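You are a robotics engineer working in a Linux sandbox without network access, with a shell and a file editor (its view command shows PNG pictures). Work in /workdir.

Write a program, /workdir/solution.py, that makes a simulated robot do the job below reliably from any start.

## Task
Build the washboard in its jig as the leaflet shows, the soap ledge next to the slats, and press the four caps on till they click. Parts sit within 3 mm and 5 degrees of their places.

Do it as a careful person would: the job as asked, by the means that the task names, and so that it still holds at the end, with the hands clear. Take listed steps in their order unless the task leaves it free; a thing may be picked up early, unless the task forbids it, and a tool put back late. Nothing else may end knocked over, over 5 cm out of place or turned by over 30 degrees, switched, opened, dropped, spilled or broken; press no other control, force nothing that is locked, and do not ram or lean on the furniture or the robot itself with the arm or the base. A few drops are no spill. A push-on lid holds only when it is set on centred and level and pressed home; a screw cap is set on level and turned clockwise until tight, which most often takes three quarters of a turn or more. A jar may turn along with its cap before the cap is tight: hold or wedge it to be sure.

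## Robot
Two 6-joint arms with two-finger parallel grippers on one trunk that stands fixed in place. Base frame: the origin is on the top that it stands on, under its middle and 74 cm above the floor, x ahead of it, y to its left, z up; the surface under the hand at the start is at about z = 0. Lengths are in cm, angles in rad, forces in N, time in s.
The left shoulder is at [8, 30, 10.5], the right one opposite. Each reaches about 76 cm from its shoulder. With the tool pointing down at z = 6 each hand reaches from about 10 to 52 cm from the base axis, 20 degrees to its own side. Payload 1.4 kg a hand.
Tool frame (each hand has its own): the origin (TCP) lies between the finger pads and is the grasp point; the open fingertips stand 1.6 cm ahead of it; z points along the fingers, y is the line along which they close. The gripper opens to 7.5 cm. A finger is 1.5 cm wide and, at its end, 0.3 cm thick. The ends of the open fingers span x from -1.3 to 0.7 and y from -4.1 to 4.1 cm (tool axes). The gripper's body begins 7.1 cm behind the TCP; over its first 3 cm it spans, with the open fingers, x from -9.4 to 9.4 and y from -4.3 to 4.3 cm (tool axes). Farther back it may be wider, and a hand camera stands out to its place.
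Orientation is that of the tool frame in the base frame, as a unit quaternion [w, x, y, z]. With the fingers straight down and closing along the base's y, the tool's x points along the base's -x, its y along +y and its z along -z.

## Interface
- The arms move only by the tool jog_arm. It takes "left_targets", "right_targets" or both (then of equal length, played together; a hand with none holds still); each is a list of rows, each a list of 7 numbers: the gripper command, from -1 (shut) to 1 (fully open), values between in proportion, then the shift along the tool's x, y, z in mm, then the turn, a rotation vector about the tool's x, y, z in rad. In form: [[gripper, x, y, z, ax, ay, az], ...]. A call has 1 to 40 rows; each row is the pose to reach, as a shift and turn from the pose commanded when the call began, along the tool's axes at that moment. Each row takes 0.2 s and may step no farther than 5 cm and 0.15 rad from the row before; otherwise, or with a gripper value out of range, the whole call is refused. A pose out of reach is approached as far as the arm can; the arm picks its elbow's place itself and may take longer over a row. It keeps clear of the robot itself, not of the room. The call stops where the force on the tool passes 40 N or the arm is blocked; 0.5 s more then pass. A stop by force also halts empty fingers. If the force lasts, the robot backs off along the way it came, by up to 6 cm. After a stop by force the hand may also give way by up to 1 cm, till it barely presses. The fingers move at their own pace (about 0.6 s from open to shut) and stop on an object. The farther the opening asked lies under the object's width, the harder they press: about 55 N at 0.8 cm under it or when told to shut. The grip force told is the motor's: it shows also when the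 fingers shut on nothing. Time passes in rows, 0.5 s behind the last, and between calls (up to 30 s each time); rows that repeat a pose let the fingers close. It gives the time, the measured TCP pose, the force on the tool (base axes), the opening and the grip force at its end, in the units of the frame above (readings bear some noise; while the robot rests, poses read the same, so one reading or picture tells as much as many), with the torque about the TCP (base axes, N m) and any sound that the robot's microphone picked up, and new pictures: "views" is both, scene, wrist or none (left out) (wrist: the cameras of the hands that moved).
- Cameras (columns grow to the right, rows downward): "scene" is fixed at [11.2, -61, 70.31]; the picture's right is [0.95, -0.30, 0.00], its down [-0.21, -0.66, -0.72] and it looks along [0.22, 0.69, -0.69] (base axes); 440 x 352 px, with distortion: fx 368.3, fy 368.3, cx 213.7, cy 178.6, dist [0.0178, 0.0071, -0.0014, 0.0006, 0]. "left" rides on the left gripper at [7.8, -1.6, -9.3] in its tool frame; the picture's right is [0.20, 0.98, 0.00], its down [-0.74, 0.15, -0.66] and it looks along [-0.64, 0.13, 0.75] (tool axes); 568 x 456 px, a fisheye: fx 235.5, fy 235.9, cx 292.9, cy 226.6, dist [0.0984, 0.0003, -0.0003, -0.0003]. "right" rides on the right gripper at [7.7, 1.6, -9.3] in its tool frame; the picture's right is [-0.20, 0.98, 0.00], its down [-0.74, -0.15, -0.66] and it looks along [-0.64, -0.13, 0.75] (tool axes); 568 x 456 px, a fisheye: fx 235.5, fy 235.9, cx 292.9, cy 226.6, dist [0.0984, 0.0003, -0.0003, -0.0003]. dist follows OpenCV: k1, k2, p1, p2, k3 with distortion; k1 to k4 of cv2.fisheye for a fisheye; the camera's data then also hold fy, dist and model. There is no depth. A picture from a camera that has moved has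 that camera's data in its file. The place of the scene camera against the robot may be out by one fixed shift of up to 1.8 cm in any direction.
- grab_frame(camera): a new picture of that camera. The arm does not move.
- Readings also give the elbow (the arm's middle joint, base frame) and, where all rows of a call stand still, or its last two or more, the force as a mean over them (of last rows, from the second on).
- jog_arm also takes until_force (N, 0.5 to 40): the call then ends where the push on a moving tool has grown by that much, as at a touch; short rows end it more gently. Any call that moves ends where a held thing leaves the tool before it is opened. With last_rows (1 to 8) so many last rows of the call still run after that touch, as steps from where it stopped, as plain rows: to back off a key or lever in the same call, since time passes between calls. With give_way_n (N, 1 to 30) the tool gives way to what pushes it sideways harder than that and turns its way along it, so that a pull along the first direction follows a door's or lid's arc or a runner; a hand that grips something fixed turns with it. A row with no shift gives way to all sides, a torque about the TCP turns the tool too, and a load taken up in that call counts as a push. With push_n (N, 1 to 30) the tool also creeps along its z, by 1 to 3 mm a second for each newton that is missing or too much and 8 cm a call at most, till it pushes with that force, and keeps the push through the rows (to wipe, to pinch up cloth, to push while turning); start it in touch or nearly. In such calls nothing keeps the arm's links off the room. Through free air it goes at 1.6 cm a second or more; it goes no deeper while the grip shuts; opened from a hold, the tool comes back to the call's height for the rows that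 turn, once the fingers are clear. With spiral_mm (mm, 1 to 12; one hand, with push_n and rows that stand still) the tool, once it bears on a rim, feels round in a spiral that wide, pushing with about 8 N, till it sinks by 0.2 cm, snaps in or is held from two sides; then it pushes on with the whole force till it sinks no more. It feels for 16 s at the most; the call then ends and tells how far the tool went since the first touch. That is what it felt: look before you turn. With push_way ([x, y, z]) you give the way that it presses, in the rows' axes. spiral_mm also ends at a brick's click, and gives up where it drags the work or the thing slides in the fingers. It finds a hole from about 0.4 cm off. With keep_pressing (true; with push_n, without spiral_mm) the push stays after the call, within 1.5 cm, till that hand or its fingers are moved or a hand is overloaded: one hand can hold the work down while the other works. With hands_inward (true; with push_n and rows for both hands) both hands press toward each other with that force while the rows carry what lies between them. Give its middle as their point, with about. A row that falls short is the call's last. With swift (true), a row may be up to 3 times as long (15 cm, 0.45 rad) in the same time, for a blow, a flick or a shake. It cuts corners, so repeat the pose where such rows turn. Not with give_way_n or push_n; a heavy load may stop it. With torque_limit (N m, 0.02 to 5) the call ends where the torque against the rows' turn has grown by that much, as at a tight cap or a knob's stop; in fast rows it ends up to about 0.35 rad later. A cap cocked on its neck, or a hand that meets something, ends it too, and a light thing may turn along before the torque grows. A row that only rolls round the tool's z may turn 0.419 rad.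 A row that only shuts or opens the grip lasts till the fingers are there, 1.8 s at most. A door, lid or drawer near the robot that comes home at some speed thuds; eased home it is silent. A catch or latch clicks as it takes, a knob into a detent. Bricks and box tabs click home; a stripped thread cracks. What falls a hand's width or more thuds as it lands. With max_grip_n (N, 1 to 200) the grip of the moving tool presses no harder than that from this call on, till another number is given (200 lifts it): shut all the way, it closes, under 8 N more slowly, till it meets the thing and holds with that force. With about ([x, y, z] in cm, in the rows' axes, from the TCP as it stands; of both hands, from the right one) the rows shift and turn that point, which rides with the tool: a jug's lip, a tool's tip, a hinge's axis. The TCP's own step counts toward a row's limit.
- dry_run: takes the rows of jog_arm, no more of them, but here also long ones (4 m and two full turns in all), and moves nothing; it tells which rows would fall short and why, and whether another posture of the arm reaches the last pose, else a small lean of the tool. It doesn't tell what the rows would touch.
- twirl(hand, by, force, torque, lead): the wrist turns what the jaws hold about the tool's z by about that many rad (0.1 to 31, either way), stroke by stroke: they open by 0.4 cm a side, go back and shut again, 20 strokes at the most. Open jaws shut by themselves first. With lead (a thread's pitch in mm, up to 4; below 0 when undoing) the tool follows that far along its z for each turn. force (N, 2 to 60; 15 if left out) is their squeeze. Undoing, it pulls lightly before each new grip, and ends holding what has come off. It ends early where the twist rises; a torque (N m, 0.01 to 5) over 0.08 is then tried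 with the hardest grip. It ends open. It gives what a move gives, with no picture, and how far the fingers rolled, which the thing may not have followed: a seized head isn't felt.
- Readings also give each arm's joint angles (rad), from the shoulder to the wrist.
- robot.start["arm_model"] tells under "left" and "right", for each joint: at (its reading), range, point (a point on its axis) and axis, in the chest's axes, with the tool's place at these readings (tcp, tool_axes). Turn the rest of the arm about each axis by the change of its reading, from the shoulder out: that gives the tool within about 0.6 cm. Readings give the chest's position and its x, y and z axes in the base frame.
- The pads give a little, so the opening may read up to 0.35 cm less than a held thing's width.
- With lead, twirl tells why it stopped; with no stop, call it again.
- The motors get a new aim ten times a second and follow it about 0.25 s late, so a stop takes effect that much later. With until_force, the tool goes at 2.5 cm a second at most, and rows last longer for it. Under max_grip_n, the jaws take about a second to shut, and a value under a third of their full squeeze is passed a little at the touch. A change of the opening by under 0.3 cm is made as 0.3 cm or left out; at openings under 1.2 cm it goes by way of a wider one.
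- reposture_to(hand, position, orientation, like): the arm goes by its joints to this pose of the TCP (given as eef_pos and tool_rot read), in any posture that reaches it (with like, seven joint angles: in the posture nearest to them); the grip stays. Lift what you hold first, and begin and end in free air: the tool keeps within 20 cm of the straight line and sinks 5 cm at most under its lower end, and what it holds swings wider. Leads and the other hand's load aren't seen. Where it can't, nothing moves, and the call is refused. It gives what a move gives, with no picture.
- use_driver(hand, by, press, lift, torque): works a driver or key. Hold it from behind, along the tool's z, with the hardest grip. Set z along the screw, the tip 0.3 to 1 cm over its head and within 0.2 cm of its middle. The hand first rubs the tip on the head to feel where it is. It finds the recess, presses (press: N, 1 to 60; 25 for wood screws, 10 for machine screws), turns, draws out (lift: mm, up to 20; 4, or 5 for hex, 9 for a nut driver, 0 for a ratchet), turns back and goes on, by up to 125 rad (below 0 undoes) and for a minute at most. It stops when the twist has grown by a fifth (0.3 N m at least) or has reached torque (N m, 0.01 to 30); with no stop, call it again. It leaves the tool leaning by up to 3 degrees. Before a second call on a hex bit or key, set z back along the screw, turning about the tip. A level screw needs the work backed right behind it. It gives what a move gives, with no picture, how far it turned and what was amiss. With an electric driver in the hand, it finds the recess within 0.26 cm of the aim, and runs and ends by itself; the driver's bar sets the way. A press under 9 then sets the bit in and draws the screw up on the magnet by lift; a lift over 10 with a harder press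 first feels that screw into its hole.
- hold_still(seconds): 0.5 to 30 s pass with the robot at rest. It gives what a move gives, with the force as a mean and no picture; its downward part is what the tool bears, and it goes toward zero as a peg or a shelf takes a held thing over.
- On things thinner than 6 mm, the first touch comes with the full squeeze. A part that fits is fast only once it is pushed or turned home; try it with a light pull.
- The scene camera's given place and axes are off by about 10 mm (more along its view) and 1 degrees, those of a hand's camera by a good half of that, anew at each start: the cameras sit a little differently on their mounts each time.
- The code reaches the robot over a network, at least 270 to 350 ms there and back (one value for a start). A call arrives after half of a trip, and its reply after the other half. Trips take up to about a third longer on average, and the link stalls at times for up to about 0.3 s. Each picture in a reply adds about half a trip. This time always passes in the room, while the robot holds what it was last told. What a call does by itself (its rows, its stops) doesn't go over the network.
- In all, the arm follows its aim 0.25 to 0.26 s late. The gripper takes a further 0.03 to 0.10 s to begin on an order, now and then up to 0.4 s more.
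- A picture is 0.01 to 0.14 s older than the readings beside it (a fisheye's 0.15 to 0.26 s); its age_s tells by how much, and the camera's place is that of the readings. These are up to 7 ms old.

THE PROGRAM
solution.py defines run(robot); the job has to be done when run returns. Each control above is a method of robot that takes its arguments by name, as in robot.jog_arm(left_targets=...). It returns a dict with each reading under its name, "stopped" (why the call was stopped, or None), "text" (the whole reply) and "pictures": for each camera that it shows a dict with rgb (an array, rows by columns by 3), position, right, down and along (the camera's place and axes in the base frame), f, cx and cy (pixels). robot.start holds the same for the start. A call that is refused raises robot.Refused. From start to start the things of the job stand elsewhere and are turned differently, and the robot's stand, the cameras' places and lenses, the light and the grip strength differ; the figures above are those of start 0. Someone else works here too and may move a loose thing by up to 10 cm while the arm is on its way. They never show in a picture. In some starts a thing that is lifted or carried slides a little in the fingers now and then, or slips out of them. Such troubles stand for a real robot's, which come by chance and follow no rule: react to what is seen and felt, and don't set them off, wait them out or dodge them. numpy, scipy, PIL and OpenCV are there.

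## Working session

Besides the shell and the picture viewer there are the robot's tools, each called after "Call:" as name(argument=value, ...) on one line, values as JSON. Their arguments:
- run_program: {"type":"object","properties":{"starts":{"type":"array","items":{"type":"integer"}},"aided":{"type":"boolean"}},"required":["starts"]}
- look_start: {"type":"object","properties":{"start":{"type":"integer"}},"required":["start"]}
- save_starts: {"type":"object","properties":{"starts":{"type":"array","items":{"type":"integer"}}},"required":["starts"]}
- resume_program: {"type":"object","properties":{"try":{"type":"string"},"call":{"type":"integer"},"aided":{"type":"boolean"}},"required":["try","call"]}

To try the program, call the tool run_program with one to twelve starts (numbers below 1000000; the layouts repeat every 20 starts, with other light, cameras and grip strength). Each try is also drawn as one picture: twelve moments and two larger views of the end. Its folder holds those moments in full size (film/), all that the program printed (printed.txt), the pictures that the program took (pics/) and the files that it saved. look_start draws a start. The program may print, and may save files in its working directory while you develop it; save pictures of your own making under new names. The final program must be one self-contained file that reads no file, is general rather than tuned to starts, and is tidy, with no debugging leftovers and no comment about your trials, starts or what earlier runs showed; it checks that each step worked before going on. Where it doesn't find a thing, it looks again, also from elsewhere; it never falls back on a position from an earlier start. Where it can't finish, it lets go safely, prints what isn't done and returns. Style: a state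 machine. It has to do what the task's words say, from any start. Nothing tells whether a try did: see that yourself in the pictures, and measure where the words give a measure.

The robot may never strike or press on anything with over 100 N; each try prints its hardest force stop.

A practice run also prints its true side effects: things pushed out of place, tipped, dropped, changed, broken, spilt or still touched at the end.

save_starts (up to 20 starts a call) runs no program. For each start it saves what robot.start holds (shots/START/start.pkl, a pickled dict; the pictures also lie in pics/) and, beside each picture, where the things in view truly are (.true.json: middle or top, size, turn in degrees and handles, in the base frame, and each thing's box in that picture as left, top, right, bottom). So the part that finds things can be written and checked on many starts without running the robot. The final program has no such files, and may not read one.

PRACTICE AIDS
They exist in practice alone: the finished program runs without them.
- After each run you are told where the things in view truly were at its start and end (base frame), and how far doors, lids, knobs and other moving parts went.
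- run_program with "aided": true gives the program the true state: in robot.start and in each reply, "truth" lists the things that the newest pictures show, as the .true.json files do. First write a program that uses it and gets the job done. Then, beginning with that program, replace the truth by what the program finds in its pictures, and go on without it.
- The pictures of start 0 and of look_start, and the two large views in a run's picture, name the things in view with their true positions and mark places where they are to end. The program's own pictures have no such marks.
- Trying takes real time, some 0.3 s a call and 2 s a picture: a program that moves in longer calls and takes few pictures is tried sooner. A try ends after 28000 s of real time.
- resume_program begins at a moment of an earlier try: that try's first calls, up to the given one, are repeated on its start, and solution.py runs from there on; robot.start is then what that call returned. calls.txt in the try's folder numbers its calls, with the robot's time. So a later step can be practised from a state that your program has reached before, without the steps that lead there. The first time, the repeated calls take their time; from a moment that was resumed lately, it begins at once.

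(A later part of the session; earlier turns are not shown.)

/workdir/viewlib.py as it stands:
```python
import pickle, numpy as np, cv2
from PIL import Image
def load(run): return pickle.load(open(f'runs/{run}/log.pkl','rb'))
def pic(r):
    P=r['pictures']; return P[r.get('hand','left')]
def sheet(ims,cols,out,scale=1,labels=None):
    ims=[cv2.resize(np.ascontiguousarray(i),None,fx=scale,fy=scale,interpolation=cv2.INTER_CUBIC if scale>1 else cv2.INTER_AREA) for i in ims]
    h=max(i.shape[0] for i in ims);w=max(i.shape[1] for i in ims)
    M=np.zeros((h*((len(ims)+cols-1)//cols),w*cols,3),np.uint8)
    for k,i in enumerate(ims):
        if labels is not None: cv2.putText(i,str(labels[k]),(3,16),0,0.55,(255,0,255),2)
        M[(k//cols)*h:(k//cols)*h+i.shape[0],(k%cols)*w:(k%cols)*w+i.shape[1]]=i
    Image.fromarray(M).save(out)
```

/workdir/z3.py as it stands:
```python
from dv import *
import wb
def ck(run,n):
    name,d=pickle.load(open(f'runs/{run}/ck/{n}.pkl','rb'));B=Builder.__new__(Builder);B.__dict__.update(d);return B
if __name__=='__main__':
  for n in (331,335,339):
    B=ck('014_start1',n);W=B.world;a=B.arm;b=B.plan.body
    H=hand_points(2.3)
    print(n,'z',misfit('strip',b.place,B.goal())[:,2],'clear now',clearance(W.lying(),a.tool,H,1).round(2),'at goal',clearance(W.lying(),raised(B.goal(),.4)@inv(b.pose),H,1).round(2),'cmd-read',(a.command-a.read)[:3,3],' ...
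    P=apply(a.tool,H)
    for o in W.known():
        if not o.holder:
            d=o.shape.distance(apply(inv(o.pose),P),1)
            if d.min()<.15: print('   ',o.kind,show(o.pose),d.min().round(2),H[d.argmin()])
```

```bash
cd /workdir; cat src/p5.py
```

```text
# ---------------------------------------------------------------- the estimate of the scene

FIXTURES = ('jig', 'stile board', 'slat board')
INVENTORY = {'jig': 1, 'stile board': 1, 'slat board': 1, 'strip': 2, 'name board': 1, 'stile': 2, 'slat': 5, 'cap': 4}
EYE_ERRORS = np.r_[[0.55] * 3, [0.006] * 3]
DRIFT = np.array([0.04, 0.04, 0.004, 2e-4, 2e-4, 2e-3])
PLAY = np.array([0.06, 0.06, 0.03, 0.004, 0.002, 0.005])
NO_SHIFT = np.zeros((1, 3))
SLIDES = np.outer((0, -1, 1, -2, 2), (1, 0, 0))
MOUNT_SHIFTS = np.r_[NO_SHIFT, box(*[both(0.8)] * 3)]
CHANCE, NEAR_MISS = 0.4, 0.55


class Body:
    """A thing in the scene. Its pose is None till it is found, and is given in the tool's axes while it is held.

    The columns of jump are the twists by which it may have moved since the last picture; jump is None if it is
    taken to lie still. seat is its pose in the jig once it is built in.
    """

    def __init__(self, kind, first_slot):
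        self.kind, self.shape, self.slot = kind, SHAPES[kind], first_slot + np.arange(6)
        self.pose = self.holder = self.seat = self.match = self.jump = self.last_seen = None
        self.searches, self.checked, self.handled = 0, False, False

    @property
    def place(self):
        """The pose in the base frame, held or not."""
        return self.holder.tool @ self.pose if self.holder else self.pose

    @property
    def tumbled(self):
        return abs(self.pose[1, 2]) > 0.5 if self.holder else self.pose[2, 2] < 0.64

    @property
    def width(self):
        """What the fingers span when they hold it."""
        return HANDLING[self.kind].thickness if self.tumbled else HANDLING[self.kind].width


def tally(weight, met):
    """How many edge samples there are, the share that is met, and how far that exceeds chance or a near miss."""
    return SimpleNamespace(size=weight.sum(), support=weight @ met / (weight.sum() + 1e-9),
                           evidence=weight @ (met - CHANCE), merit=weight @ (met - NEAR_MISS))


def clearly_better(match, other):
    return match.merit > other.merit + 2 + 0.02 * other.size


class World:
    """All things and both arms' errors, with their joint covariance."""

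    def __init__(self, robot):
        own = np.r_[ARM_ERRORS, EYE_ERRORS]
        self.arms = [Arm(robot, name, number * len(own)) for number, name in enumerate(('left', 'right'))]
        kinds = [kind for kind, count in INVENTORY.items() for _ in range(count)]
        self.bodies = [Body(kind, 2 * len(own) + 6 * number) for number, kind in enumerate(kinds)]
        self.jig = self.bodies[0]
        self.cov = np.diag(np.r_[own, own, np.ones(6 * len(kinds))] ** 2)

    def known(self):
        return [body for body in self.bodies if body.pose is not None]

    def missing(self):
        return [body for body in self.bodies if body.pose is None and body.seat is None]

    def lying(self, without=None):
        """Shape and pose of all known things that no hand holds, and of the leaflet, wall and washing."""
        items = [(body.shape, body.pose) for body in self.known() if not body.holder and body is not without]
        return items + [(SURROUNDINGS, frame) for shape, frame in items if shape is self.jig.shape]

    def fade(self, slot, keep, spread):
        self.cov[slot] *= keep
        self.cov[:, slot] *= keep
        self.cov[slot, slot] += np.square(spread)

    def put(self, body, frame, spread, jump=None, holder=None):
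        """Sets a body's pose anew. The spreads are given in level axes, or in the tool's if the body is held."""
        for arm in self.arms:
            arm.load = body if arm is holder else None if arm.load is body else arm.load
        axes = np.eye(6) if frame is None else adjoint(inv(frame)) if holder else level_axes(frame)
        body.pose, body.holder, body.jump = frame, holder, None if jump is None else axes * jump
        body.handled |= bool(holder)
        self.fade(body.slot, 0, 0)
        self.cov[np.ix_(body.slot, body.slot)] = axes * np.square(spread) @ axes.T

    def anchor(self):
        """Takes the built-in bodies to lie on their seats in the jig, within the play that they have there."""
        for body in self.bodies:
            if body.seat is not None and self.jig.pose is not None:
                body.pose, body.jump, carry = self.jig.pose @ body.seat, None, adjoint(inv(body.seat))
                self.cov[body.slot] = carry @ self.cov[self.jig.slot]
                self.cov[:, body.slot] = self.cov[:, self.jig.slot] @ carry.T
                self.fade(body.slot, 1, PLAY)

    def lose(self, body):
        """Forgets a body's pose. If it was last found without being handled since, the same search goes on."""
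        if body.last_seen is None or body.handled:
            body.last_seen, body.searches, body.handled = body.place[:2, 3], 0, False
        for lost in [body] + [part for part in self.known() if part.seat is not None and body is self.jig]:
            self.put(lost, None, 1)

    def prior(self):
        return np.zeros(len(self.cov)), np.linalg.cholesky(self.cov + 1e-12 * np.eye(len(self.cov)))

    def correct(self, state, cov):
        for arm in self.arms:
            arm.errors, arm.eye = arm.errors + state[arm.error_slot], arm.eye @ step(state[arm.eye_slot])
        for body in self.known():
            body.pose = body.pose @ step(state[body.slot])
        self.cov = cov

    def commit(self, view, belief):
        state, root = belief
        self.correct(state, root @ root.T)
        view.camera = self.layout(view)[0]

    def layout(self, view, state=None):
        """The camera's pose, and the hand and the known bodies in its axes, with the state added."""
        arm, state = view.arm, np.zeros(len(self.cov)) if state is None else state
        eye = arm.eye @ step(state[arm.eye_slot])
        camera = view.read @ step(view.basis @ (arm.errors + state[arm.error_slot])) @ eye
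        items = [(shape, inv(eye) @ frame) for shape, frame in hand_items(view.width)]
        items += [(body.shape, inv(eye if body.holder else camera) @ body.pose @ step(state[body.slot]))
                  for body in self.known()]
        return camera, items

    def fit(self, view, belief, group):
        """Matches the group's edges, or with no group the fingers'. A large correction needs more support."""
        arm, owners = view.arm, [None] * 3 + self.known()
        wanted = [owners.index(body) for body in group] or [0, 1]
        fitted, reach, moved = belief, WIDE_REACH, 0
        while True:
            camera, items = self.layout(view, fitted[0])
            edges = visible_edges(arm.lens, items, inv(camera), wanted, 3 if reach < 8 else 5)
            if len(edges.item) < 8:
                fitted, met, edges.weight = belief, 0 * edges.weight, 0 * edges.weight
                break
            rows = np.zeros((len(edges.item), len(self.cov)))
            rows[:, arm.eye_slot] = -twist_rows(edges, slice(None), np.eye(4))
            for number, body in zip(wanted, group):
                chosen = edges.item == number
                rows[np.ix_(chosen, body.slot)] = twist_rows(edges, chosen, items[number][1])
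                if not body.holder:
                    carried = rows[np.ix_(chosen, arm.eye_slot)] @ adjoint(inv(arm.eye)) @ view.basis
                    rows[np.ix_(chosen, arm.error_slot)] = carried
            doubt = np.percentile(np.linalg.norm(rows @ belief[1], axis=1), 80)
            reach = reach if reach == FINE_REACH else int(np.clip(4 * doubt, FINE_REACH + 2, reach))
            offsets, quality = edge_candidates(view.image, edges, reach)
            *fitted, met = anneal(rows, edges.weight, offsets + (rows @ fitted[0])[:, None], quality,
                                  *belief, fitted[0], reach)
            if reach == FINE_REACH:
                moved = np.percentile(np.abs(rows @ (fitted[0] - belief[0])), 80)
                break
            reach = max(FINE_REACH, reach // 3)
        match = tally(edges.weight, met)
        return SimpleNamespace(belief=fitted, items=items, number=wanted[0], edges=edges, met=met, match=match,
                               sound=match.support > (NEAR_MISS if moved > 8 else CHANCE),
                               matches=[tally(edges.weight * (edges.item == number), met) for number in wanted])

    def follow(self, view, belief, group, slot, jump, shifts):
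        """Fits the group, and again as if the slot had jumped, after each of the shifts."""
        best = steady = self.fit(view, belief, group)
        axes = np.eye(len(self.cov))[:, slot]
        for shift in shifts:
            fit = self.fit(view, (belief[0] + axes[:, :3] @ shift, np.c_[belief[1], axes @ jump]), group)
            if clearly_better(fit.match, steady.match) and fit.match.merit > best.match.merit:
                best = fit
        for body, match in zip(group, best.matches):
            body.match = match
        return best, best is not steady

    def look(self, arm):
        """Takes a picture and brings the estimate up to date with it. Things that it belies are lost."""
        view = arm.picture()
        wobble, keep = arm.error_slot[-6:], arm.memory(view.read)
        arm.errors[-6:] *= keep
        arm.last_look = view.read
        self.fade(wobble, keep, WOBBLE * np.sqrt(1 - keep ** 2))
        for body in self.bodies:
            self.fade(body.slot, 1, DRIFT * (not body.holder))
        self.anchor()
        belief = self.prior()
        if view.width > FULL_OPENING - 0.2:
            belief = self.follow(view, belief, [], arm.eye_slot, np.diag(EYE_ERRORS), MOUNT_SHIFTS)[0].belief
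        still = [body for body in self.known() if body.jump is None]
        if still:
            fit, _ = self.follow(view, belief, still, wobble, np.diag(4 * WOBBLE), NO_SHIFT)
            belief = fit.belief if fit.sound else belief
        for body in self.known():
            if body.jump is not None:
                shifts = SLIDES if body.holder and body.kind != 'cap' else NO_SHIFT
                fit, jumped = self.follow(view, belief, [body], body.slot, body.jump, shifts)
                news = jumped or not body.holder or (body.kind != 'cap' and not body.checked)
                belief, body.checked = fit.belief if news and fit.sound else belief, bool(body.holder)
        self.commit(view, belief)
        for body in self.known():
            if body.seat is None and not body.holder and body.match.support < 0.25:
                if body.match.size > max(12, 0.5 * full_size(view, body)):
                    self.lose(body)
        return view


def full_size(view, body):
    """About how many edge samples the body's outline would give if nothing hid it."""
    distance = np.linalg.norm((view.camera - body.pose)[:3, 3])
    return 2 * (body.shape.high - body.shape.low)[:2].sum() * view.arm.lens.focal[0] / distance / 3


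# ---------------------------------------------------------------- searching a picture

CELL = 0.25
BENCH = np.array([[4., -64.], [62., 56.]])
BENCH_MIDDLE = np.array([33., 0.])
LOOKALIKES = [('wood', 'table'), ('blue',), ('teal', 'mint'), ('plate',), ('yellow',), ('white',)]
PAINT_GROUPS = np.array([[name in names for names in LOOKALIKES] for name in PAINTS])
HOME = {'stile board': ('jig', (0, 26)), 'stile': ('stile board', 0), 'strip': ('stile board', 0),
        'slat board': ('jig', (0, -26)), 'name board': ('slat board', (5, 3)), 'slat': ('slat board', (0, 3)),
        'cap': ('slat board', (0, -8))}
NEAR_SEARCHES = 7
LIKELY_SHIFTS = {'stile': [(-3, 0, 0), (3, 0, 0)], 'slat': [(-2, 0, 0), (2, 0, 0)], 'name board': [(0, 1.4, 0)]}
FIXTURE_SPREAD = np.array([1.5, 1.5, 0.01, 5e-4, 5e-4, 0.06])
PART_SPREAD = np.array([0.9, 0.5, 0.4, 0.05, 0.04, 0.04])
FALLEN_SPREAD = np.array([0.9, 0.5, 0.5, 0.2, 0.06, 0.04])
ROLLS = {'slat': (36, 90, 117), 'stile': (90,), 'strip': (90,)}
CAP_SPREAD = np.array([0.4, 0.4, 0.12, 0.01, 0.01, 0.15])
SKIN = 0.1


def grain(tones):
    """Strength and direction of the edges in a map, as two channels of the doubled angle."""
    down, right = np.gradient(cv2.GaussianBlur(tones, (0, 0), 0.6), axis=(0, 1))
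    pair = np.dstack([(right ** 2 - down ** 2).sum(2), 2 * (right * down).sum(2)])
    return cv2.GaussianBlur(pair / (np.linalg.norm(pair, axis=2, keepdims=True) + 0.01), (0, 0), 1.0)


def paint_shares(tones):
    return paint_odds(tones) @ PAINT_GROUPS


def from_above(points, items):
    """Height and paint of the highest thing over each (x, y)."""
    middle = points.reshape(-1, 2).mean(0)
    eye = inv(pose(*middle, 2000))
    rays = np.c_[points.reshape(-1, 2) - middle, np.full(points.size // 2, -2000.)] / 2000
    depth, _, paint, _ = cast(rays, [(shape, eye @ frame) for shape, frame in items], eye)
    return (2000 - depth).reshape(points.shape[:-1]), paint.reshape(points.shape[:-1])


@functools.cache
def template(kind):
    """The weights of the paint and edge channels for the top view of a kind of part."""
    half = int(np.hypot(*SHAPES[kind].high[:2]) / CELL) + 5
    y, x = (np.indices((2 * half + 1,) * 2) - half) * CELL
    height, paint = from_above(np.dstack([x, y]), [(SHAPES[kind], pose(z=1))])
    inside = height > 0.1
    ring = (cv2.dilate(np.uint8(inside), np.ones((7, 7))) > 0) & ~inside
    masks = PAINT_GROUPS[paint] & inside[..., None]
    areas = masks.sum((0, 1))
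    paints = (masks / np.maximum(areas, 1) - ring[..., None] / ring.sum()) * np.sqrt(areas) / np.sqrt(areas).sum()
    edges = grain(np.dstack([0.4 * height, TONES[paint]]))
    return np.dstack([paints, 2 * edges / np.linalg.norm(edges, axis=2).sum()]).astype(np.float32)


def explained(world, view):
    """The known things' edge samples, how well each is met, and a picture fresh that is 0 where they run, else 1."""
    camera, items = world.layout(view)
    edges = visible_edges(view.arm.lens, items, inv(camera), range(len(items)), 1.5)
    offsets, quality = edge_candidates(view.image, edges, FINE_REACH)
    total = (quality * np.exp(-0.5 * offsets ** 2)).sum(1)
    edges.met, edges.fresh = total / (total + CLUTTER), np.ones(view.image.shape[:2], np.float32)
    for pixel in edges.pixel.round().astype(int):
        cv2.circle(edges.fresh, tuple(pixel.tolist()), 2, 0, -1)
    return edges


def top_view(world, view, height, corners):
    """Paint and edge channels of what the known things don't explain in the picture, laid onto a level plane."""
    y, x = np.mgrid[corners[0, 1]:corners[1, 1]:CELL, corners[0, 0]:corners[1, 0]:CELL]
    local = apply(inv(view.camera), np.dstack([x, y, np.full(x.shape, height)]))
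    pixels, distance = view.arm.lens.project(local), np.linalg.norm(local, axis=2)
    tones = tone(sample(cv2.GaussianBlur(view.image, (0, 0), 0.8), pixels))
    items = world.layout(view)[1][:3] + [(shape, inv(view.camera) @ frame) for shape, frame in world.lying()]
    _, who, paint, _ = cast((local / distance[..., None]).reshape(-1, 3), items, inv(view.camera))
    screens = [number for number, (shape, _) in enumerate(items) if number < 3 or shape is SURROUNDINGS]
    hidden = cv2.dilate(np.uint8(np.isin(who, screens)).reshape(x.shape), np.ones((3, 3))) > 0
    shown = view.arm.lens.shows(pixels) & ~hidden & (distance < 3 * (view.camera[2, 3] - height))
    channels = [paint_shares(tones) * ~PAINT_GROUPS[paint.reshape(x.shape)],
                grain(tones) * sample(explained(world, view).fresh, pixels)[..., None]]
    return (np.dstack(channels) * shown[..., None]).astype(np.float32)


def matches(channels, kind, yaws, count):
    """The best few (x, y, yaw) of the kind's template in the channels, in cm from their corner."""
    weights = template(kind)
    used = np.flatnonzero(np.abs(weights).sum((0, 1)) > 0)
    size, half = len(weights), len(weights) // 2
    full = [cv2.getOptimalDFTSize(max(size, side + half)) for side in channels.shape[:2]]
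    spectra = rfft2(channels[..., used], full, axes=(0, 1))
    scores = []
    for yaw in yaws:
        spin = cv2.getRotationMatrix2D((half, half), -yaw / DEG, 1)
        turned = np.dstack([cv2.warpAffine(weights[..., k], spin, (size, size)) for k in used])
        turned[..., -2:] = turned[..., -2:] @ pose(yaw=2 * yaw)[:2, :2].T
        score = irfft2((spectra * rfft2(turned[::-1, ::-1], full, axes=(0, 1))).sum(2), full)
        scores.append(score[half:half + channels.shape[0], half:half + channels.shape[1]])
    scores, found = np.array(scores), []
    for _ in range(count):
        turn, row, column = np.unravel_index(scores.argmax(), scores.shape)
        if scores[turn, row, column] < 0.15:
            break
        found.append((column * CELL, row * CELL, yaws[turn]))
        alike = np.abs(wrap(2 * (yaws - yaws[turn]))) < 24 * DEG
        scores[alike, max(0, row - 6):row + 7, max(0, column - 6):column + 7] = 0
    return found


def stances(body):
    """The turns that leave a part's top view much the same. A long part that was lost may have rolled over."""
    if body.kind == 'cap':
        return [np.eye(4), DOWN, *pose(yaw=np.arange(12) * 30 * DEG) @ pose(pitch=np.pi / 2)]
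    ways = [np.eye(4), HALF_TURN] if body.kind in ('stile', 'name board') else [np.eye(4)]
    rolls = () if body.last_seen is None else ROLLS.get(body.kind, ())
    return [way @ pose(roll=roll * DEG) for way in ways for roll in (0, *rolls, *np.negative(rolls))]


def resting(world, body, frame):
    """The pose in which the body would rest on the known things, at the frame's place and turn."""
    def floor_at(points):
        height, paint = from_above(points[:, :2], world.lying(body))
        return np.where(paint == PAINT['brass'], 0, height) + SKIN

    if body.kind in FIXTURES:
        return raised(frame, -frame[2, 3])
    if body.kind == 'cap':
        floor = np.median(floor_at(lathe(*frame[:2, 3], [(0.55, 0)], 5)))
        return raised(frame, floor - apply(frame, body.shape.points)[:, 2].min())
    level = pose(*frame[:2, 3], yaw=course(frame))
    turn = inv(raised(level, frame[2, 3])) @ frame
    points = apply(turn, body.shape.points[::3]) * (0.98, 0.6, 1)
    least = floor_at(apply(level, points)) - points[:, 2]
    height, slope = linprog([1, 0], -np.c_[np.ones(len(points)), points[:, 0]], -least, bounds=(None, None)).x
    return level @ pose(z=height, pitch=-np.arctan(slope)) @ turn


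def resting_in_sight(world, view, body, point, turn):
    """The pose in which the body would rest, so turned, with its middle on the line of sight to the point."""
    sight = point - view.camera[:3, 3]
    for _ in range(2):
        frame = resting(world, body, pose(*point) @ turn @ pose(*-body.shape.middle))
        point = point + sight * (apply(frame, body.shape.middle)[0, 2] - point[2]) / min(sight[2], -1)
    return frame


def paint_agreement(view, fit):
    """How well the picture's colours agree with the fitted part's, in the worst of its middle and its ends."""
    low, high = fit.edges.pixel.min(0), fit.edges.pixel.max(0)
    stride = np.sqrt(np.prod(high - low + 1)) / 60
    pixels = np.c_[tuple(grid(np.arange(low[0], high[0], stride), np.arange(low[1], high[1], stride)))]
    rays, (shape, frame) = view.arm.lens.rays(pixels), fit.items[fit.number]
    depth, who, paint, _ = cast(rays, fit.items, inv(view.camera))
    zones = np.digitize(apply(inv(frame), rays * depth[:, None])[:, 0], both(max(1, shape.high[0] - 2)))
    cells = ((zones == np.arange(3)[:, None]) & (who == fit.number)).astype(float)
    shares, groups = paint_shares(tone(sample(view.image, pixels[None])))[0], PAINT_GROUPS[paint]
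    slack = 0.1 * cells.sum(1, keepdims=True) + 1
    return ((cells @ (shares * groups) + slack) / (cells @ groups + slack)).min()


def borne_out(world, view, body, support):
    """Whether the picture shows the body where it is taken to lie, by so much of its edges and by its colours."""
    fit = world.fit(view, world.prior(), [body])
    return fit.match.support > support and paint_agreement(view, fit) > 0.45


def likeness(view, fit):
    """How much better the fitted cap, shaded and with its hole, explains its pixels than the ground about it does."""
    lens, frame = view.arm.lens, fit.items[fit.number][1]
    offsets = np.c_[tuple(grid(*[np.linspace(-2, 2, 45)] * 2))]
    pixels = lens.project(frame[:3, 3]) + offsets * lens.focal / np.linalg.norm(frame[:3, 3])
    _, who, paint, normal = cast(lens.rays(pixels), fit.items, inv(view.camera))
    tones, own = tone(sample(view.image, pixels[None]))[0], who == fit.number
    ground, tones = tones[np.hypot(*offsets.T) > 1.45][::3], tones[own]
    normal, white = normal[own], paint[own] == PAINT['white']
    basis = np.c_[normal, np.ones(len(normal)), np.abs(normal @ frame[:3, 2]) > 0.5]
    dimmer = basis @ np.linalg.lstsq(basis[white], tones[white].mean(1), rcond=None)[0] - tones.mean(1)
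    miss = np.where(white, dimmer, np.minimum(dimmer - 0.3, 0))
    as_cap = np.exp(-0.5 * (miss ** 2 + 3 * tones.var(1)) / 0.08 ** 2)
    as_ground = np.exp(-0.5 * ((tones[:, None] - ground) ** 2).sum(2) / 0.1 ** 2).mean(1)
    return np.log((as_cap + 0.02) / (as_ground + 0.02)).sum() / 20


def novelty(view, known, fit):
    """The tally of a fit's edges that no known thing explains, and of the known edges that it would hide."""
    own = fit.edges.weight * known.fresh[tuple(fit.edges.pixel.round().astype(int).T[::-1])]
    depth, who, _, _ = cast(view.arm.lens.rays(known.pixel), fit.items, inv(view.camera))
    hidden = (who == fit.number) & (depth < np.linalg.norm(known.point, axis=1) - 0.1)
    return tally(np.r_[own, known.weight[hidden] / 2], np.r_[fit.met, 1 - known.met[hidden]])


def trials(world, view, body, guesses):
    """Fits of the body from each sighting in each of its stances, as far as the picture bears them out."""
    fixture = body.kind in FIXTURES
    spread = PART_SPREAD if body.last_seen is None else FALLEN_SPREAD
    spread = FIXTURE_SPREAD if fixture else CAP_SPREAD if body.kind == 'cap' else spread
    before, cov, fits = (body.pose, body.jump), world.cov.copy(), []
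    body.pose = None
    known = explained(world, view)
    for (point, yaw), stance in itertools.product(guesses, stances(body)):
        guess = resting_in_sight(world, view, body, point, pose(yaw=yaw) @ stance)
        world.put(body, guess, spread)
        fit = world.fit(view, world.prior(), [body])
        fit.kind, fit.guess, fit.pose = body.kind, guess, guess @ step(fit.belief[0][body.slot])
        fit.news = novelty(view, known, fit)
        fit.shown = view.arm.sees(view.camera @ inv(view.arm.eye), apply(fit.pose, body.shape.outline)).mean()
        if fit.news.support > (0.45 if fixture else 0.5) and fit.news.size > 0.35 * full_size(view, body):
            fit.paints = 1 if fixture else paint_agreement(view, fit)
            if body.kind == 'cap':
                fit.paints = min(1, 1.5 * fit.paints)
                fit.news.merit = fit.match.merit = fit.match.merit + likeness(view, fit)
            fits += [fit] * int(fit.paints > (0.45 if body.kind == 'cap' else 0.2))
    (body.pose, body.jump), world.cov = before, cov
    return fits


def adopt(world, view, body, fit):
    body.pose, body.match = fit.guess, fit.match
    world.commit(view, fit.belief)
    if body is world.jig:
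        world.anchor()


def convincing(world, body, fit):
    """Whether enough of a fit is in view, and for a part, whether it matches well and lies clear of other things."""
    if body.kind in FIXTURES:
        return fit.shown > (0.4 if body is world.jig else 0.72)
    good = body.kind == 'cap' or (fit.news.support > 0.62 and fit.paints > 0.5)
    return good and fit.shown > 0.72 and clearance(world.lying(body), fit.pose, body.shape.outline, 0) > -0.4


def overlap(fit, other):
    """Whether two fitted things lie one over the other."""
    spine = np.linspace(-0.9, 0.9, 21)[:, None] * (SHAPES[fit.kind].high[0], 0, 0)
    local = apply(inv(other.pose) @ fit.pose, spine)
    return (np.abs(local[:, :2]) < SHAPES[other.kind].high[:2]).all(1).any()


def nearby(kind, frame):
    """The frame as a sighting, and the shifted ones at which this kind of part looks much the same."""
    points = apply(frame, SHAPES[kind].middle + ([(0, 0, 0)] + LIKELY_SHIFTS.get(kind, [])))
    return [(point, course(frame)) for point in points]


def refined(world, view, body, frame):
    """The best fit about the frame, which is followed for as long as it moves on; None if there is none."""
    def worth(fit):
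        return fit.news.merit * (1 if fit.kind == 'cap' else fit.paints)

    best = None
    for _ in range(3):
        best = max(filter(None, [best, *trials(world, view, body, nearby(body.kind, frame))]), key=worth, default=None)
        if not best or np.linalg.norm((best.pose - frame)[:3, 3]) < 0.5:
            break
        frame = best.pose
    return best


def reconsider(world, view, body):
    """Takes the body to be in another stance, or a little way off, if a close view clearly says so."""
    fits = [fit for fit in trials(world, view, body, nearby(body.kind, body.pose)) if fit.paints > 0.45]
    best = max(fits, key=lambda fit: fit.match.merit, default=None)
    same = [fit.match for fit in fits if fit.pose[:3, 2] @ body.pose[:3, 2] > 0.9]
    if best and all(clearly_better(best.match, match) for match in (same if body.kind == 'cap' else [body.match])):
        adopt(world, view, body, best)


def expected_place(world, body):
    """Where a missing body was last seen, else where it belongs; None while that can't be told."""
    if body.last_seen is not None or body is world.jig:
        return BENCH_MIDDLE if body.last_seen is None else body.last_seen
    kind, offset = HOME[body.kind]
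    return next((home.pose[:2, 3] + offset for home in world.known() if home.kind == kind), None)


def sightings(world, view, body):
    """Pairs of a point and a yaw at which the picture may show the missing body's middle."""
    middle, fixture = expected_place(world, body), body.kind in FIXTURES
    if middle is None:
        return []
    area = BENCH if body.searches >= NEAR_SEARCHES else np.clip([middle - 24, middle + 24], *BENCH)
    height = 1.7 if body.kind in ('jig', 'cap') else 0.7 if fixture else 2.5
    yaws = np.arange(-45, 46, 3) if fixture else np.zeros(1) if body.kind == 'cap' else np.arange(-90, 90, 4)
    channels = top_view(world, view, height, area)
    count = 2 + sum(other.kind == body.kind for other in world.missing())
    return [(np.r_[area[0] + (x, y), height], yaw) for x, y, yaw in matches(channels, body.kind, yaws * DEG, count)]


def search(world, view):
    """Looks for all missing things in the picture. Where two fit the same place, only the better one counts."""
    for kinds in (FIXTURES[:1], FIXTURES[1:], HANDLING):
        sought = {body.kind: body for body in world.missing()[::-1] if body.kind in kinds}
        rivals = [fit for body in sought.values() for fit in trials(world, view, body, sightings(world, view, body))]
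        rivals.sort(key=lambda fit: -fit.news.evidence * fit.paints)
        for number, rival in enumerate(rivals):
            body = next((body for body in world.missing() if body.kind == rival.kind), None)
            if body and not any(overlap(rival, better) for better in rivals[:number]):
                best = refined(world, view, body, rival.pose)
                if best and convincing(world, body, best):
                    adopt(world, view, body, best)
```

```bash
cd /workdir; cat x0.py lg.sh ov.py rp.py; cat runs/039_start56/printed.txt | head -5; wc runs/039_start56/printed.txt
```

```text
import sys;sys.path.insert(0,'/workdir')
from dev import *
def run(robot): drive(robot,Builder)
#!/bin/bash
# lg.sh RUN from to : the looks and events between two call numbers
awk -v a=$2 -v b=$3 '/^[a-z_]+ [0-9]+/{n=$2; st=$1; next} /^   look/{n=$2; $1=substr(st,1,5)} n>=a&&n<=b{print}' /workdir/runs/$1/dev.txt | sed 's/; the commanded pose is now the measured one//; s/  */ /g; s/\[ /[/g; s/ \]/]/g; s/\([^0-9]\)0\.\([0-9]\)/\1.\2/g; s/ jig n/ j/' | cut -c1-${W:-130}
import sys,glob
from viewlib import *
run='runs/'+sys.argv[1]
ns=[a for a in sys.argv[2:] if a[0]!='s']
ims=[np.array(Image.open(f'{run}/ov/{int(n):03d}.jpg')) for n in ns]
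sheet(ims,2 if len(ims)<=4 else 3,'v/a.png',1 if len(ims)<=4 else 0.7,labels=ns)
"""replay helpers: view(run,n) gives the builder and the view of look n, with the world as it was before the search"""
import sys,glob,os
from z3 import *
class R1:
    def __init__(s,r): s.r=r
    def grab_frame(s,camera): return s.r
LOGS={}
def at(run,n):
    if run not in LOGS: LOGS[run]=pickle.load(open(f'runs/{run}/log.pkl','rb'))
    L=LOGS[run];cks=sorted(int(os.path.basename(f)[:-4]) for f in glob.glob(f'runs/{run}/ck/*.pkl'));off=cks[0]
    c=max(c for c in cks if c<n);B=ck(run,c)
    for b in B.world.bodies: b.shape=SHAPES[b.kind];b.__dict__.setdefault('handled',bool(b.holder))
    for m in range(c+1,n):
        if L[m-off][0]!='grab_frame':
            for a in B.world.arms: a.take(L[m-off][2])
    name,kw,r=L[n-off];arm=B.world.arms[kw['camera']=='right'];arm.robot=R1(r)
    return B,B.world.look(arm)
def line(f): return '%s %s news %d s%.2f m%.1f all %d s%.2f m%.1f paints %.2f'%(f.kind,show(f.pose).round(1),f.news.size,f.news.support,f.news.merit,f.match.size,f.match.support,f.match.merit,f.paints)+(' cover %d s%.2f'%(f.covered.size,f.covered.support) if hasattr(f,'covered') else '')
if __name__=='__main__':
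    B,view=at(sys.argv[1],int(sys.argv[2]));W=B.world
    for b in {b.kind:b for b in W.missing()[::-1]}.values():
        for s in sightings(W,view,b):
            t=time.time();fits=trials(W,view,b,[s]);print('sight',b.kind,np.round(s[0],1),round(s[1]*57.3),'%.1fs'%(time.time()-t))
            for f in sorted(fits,key=lambda f:-f.news.merit)[:3]: print('   ',line(f))
0 0 0 runs/039_start56/printed.txt
```

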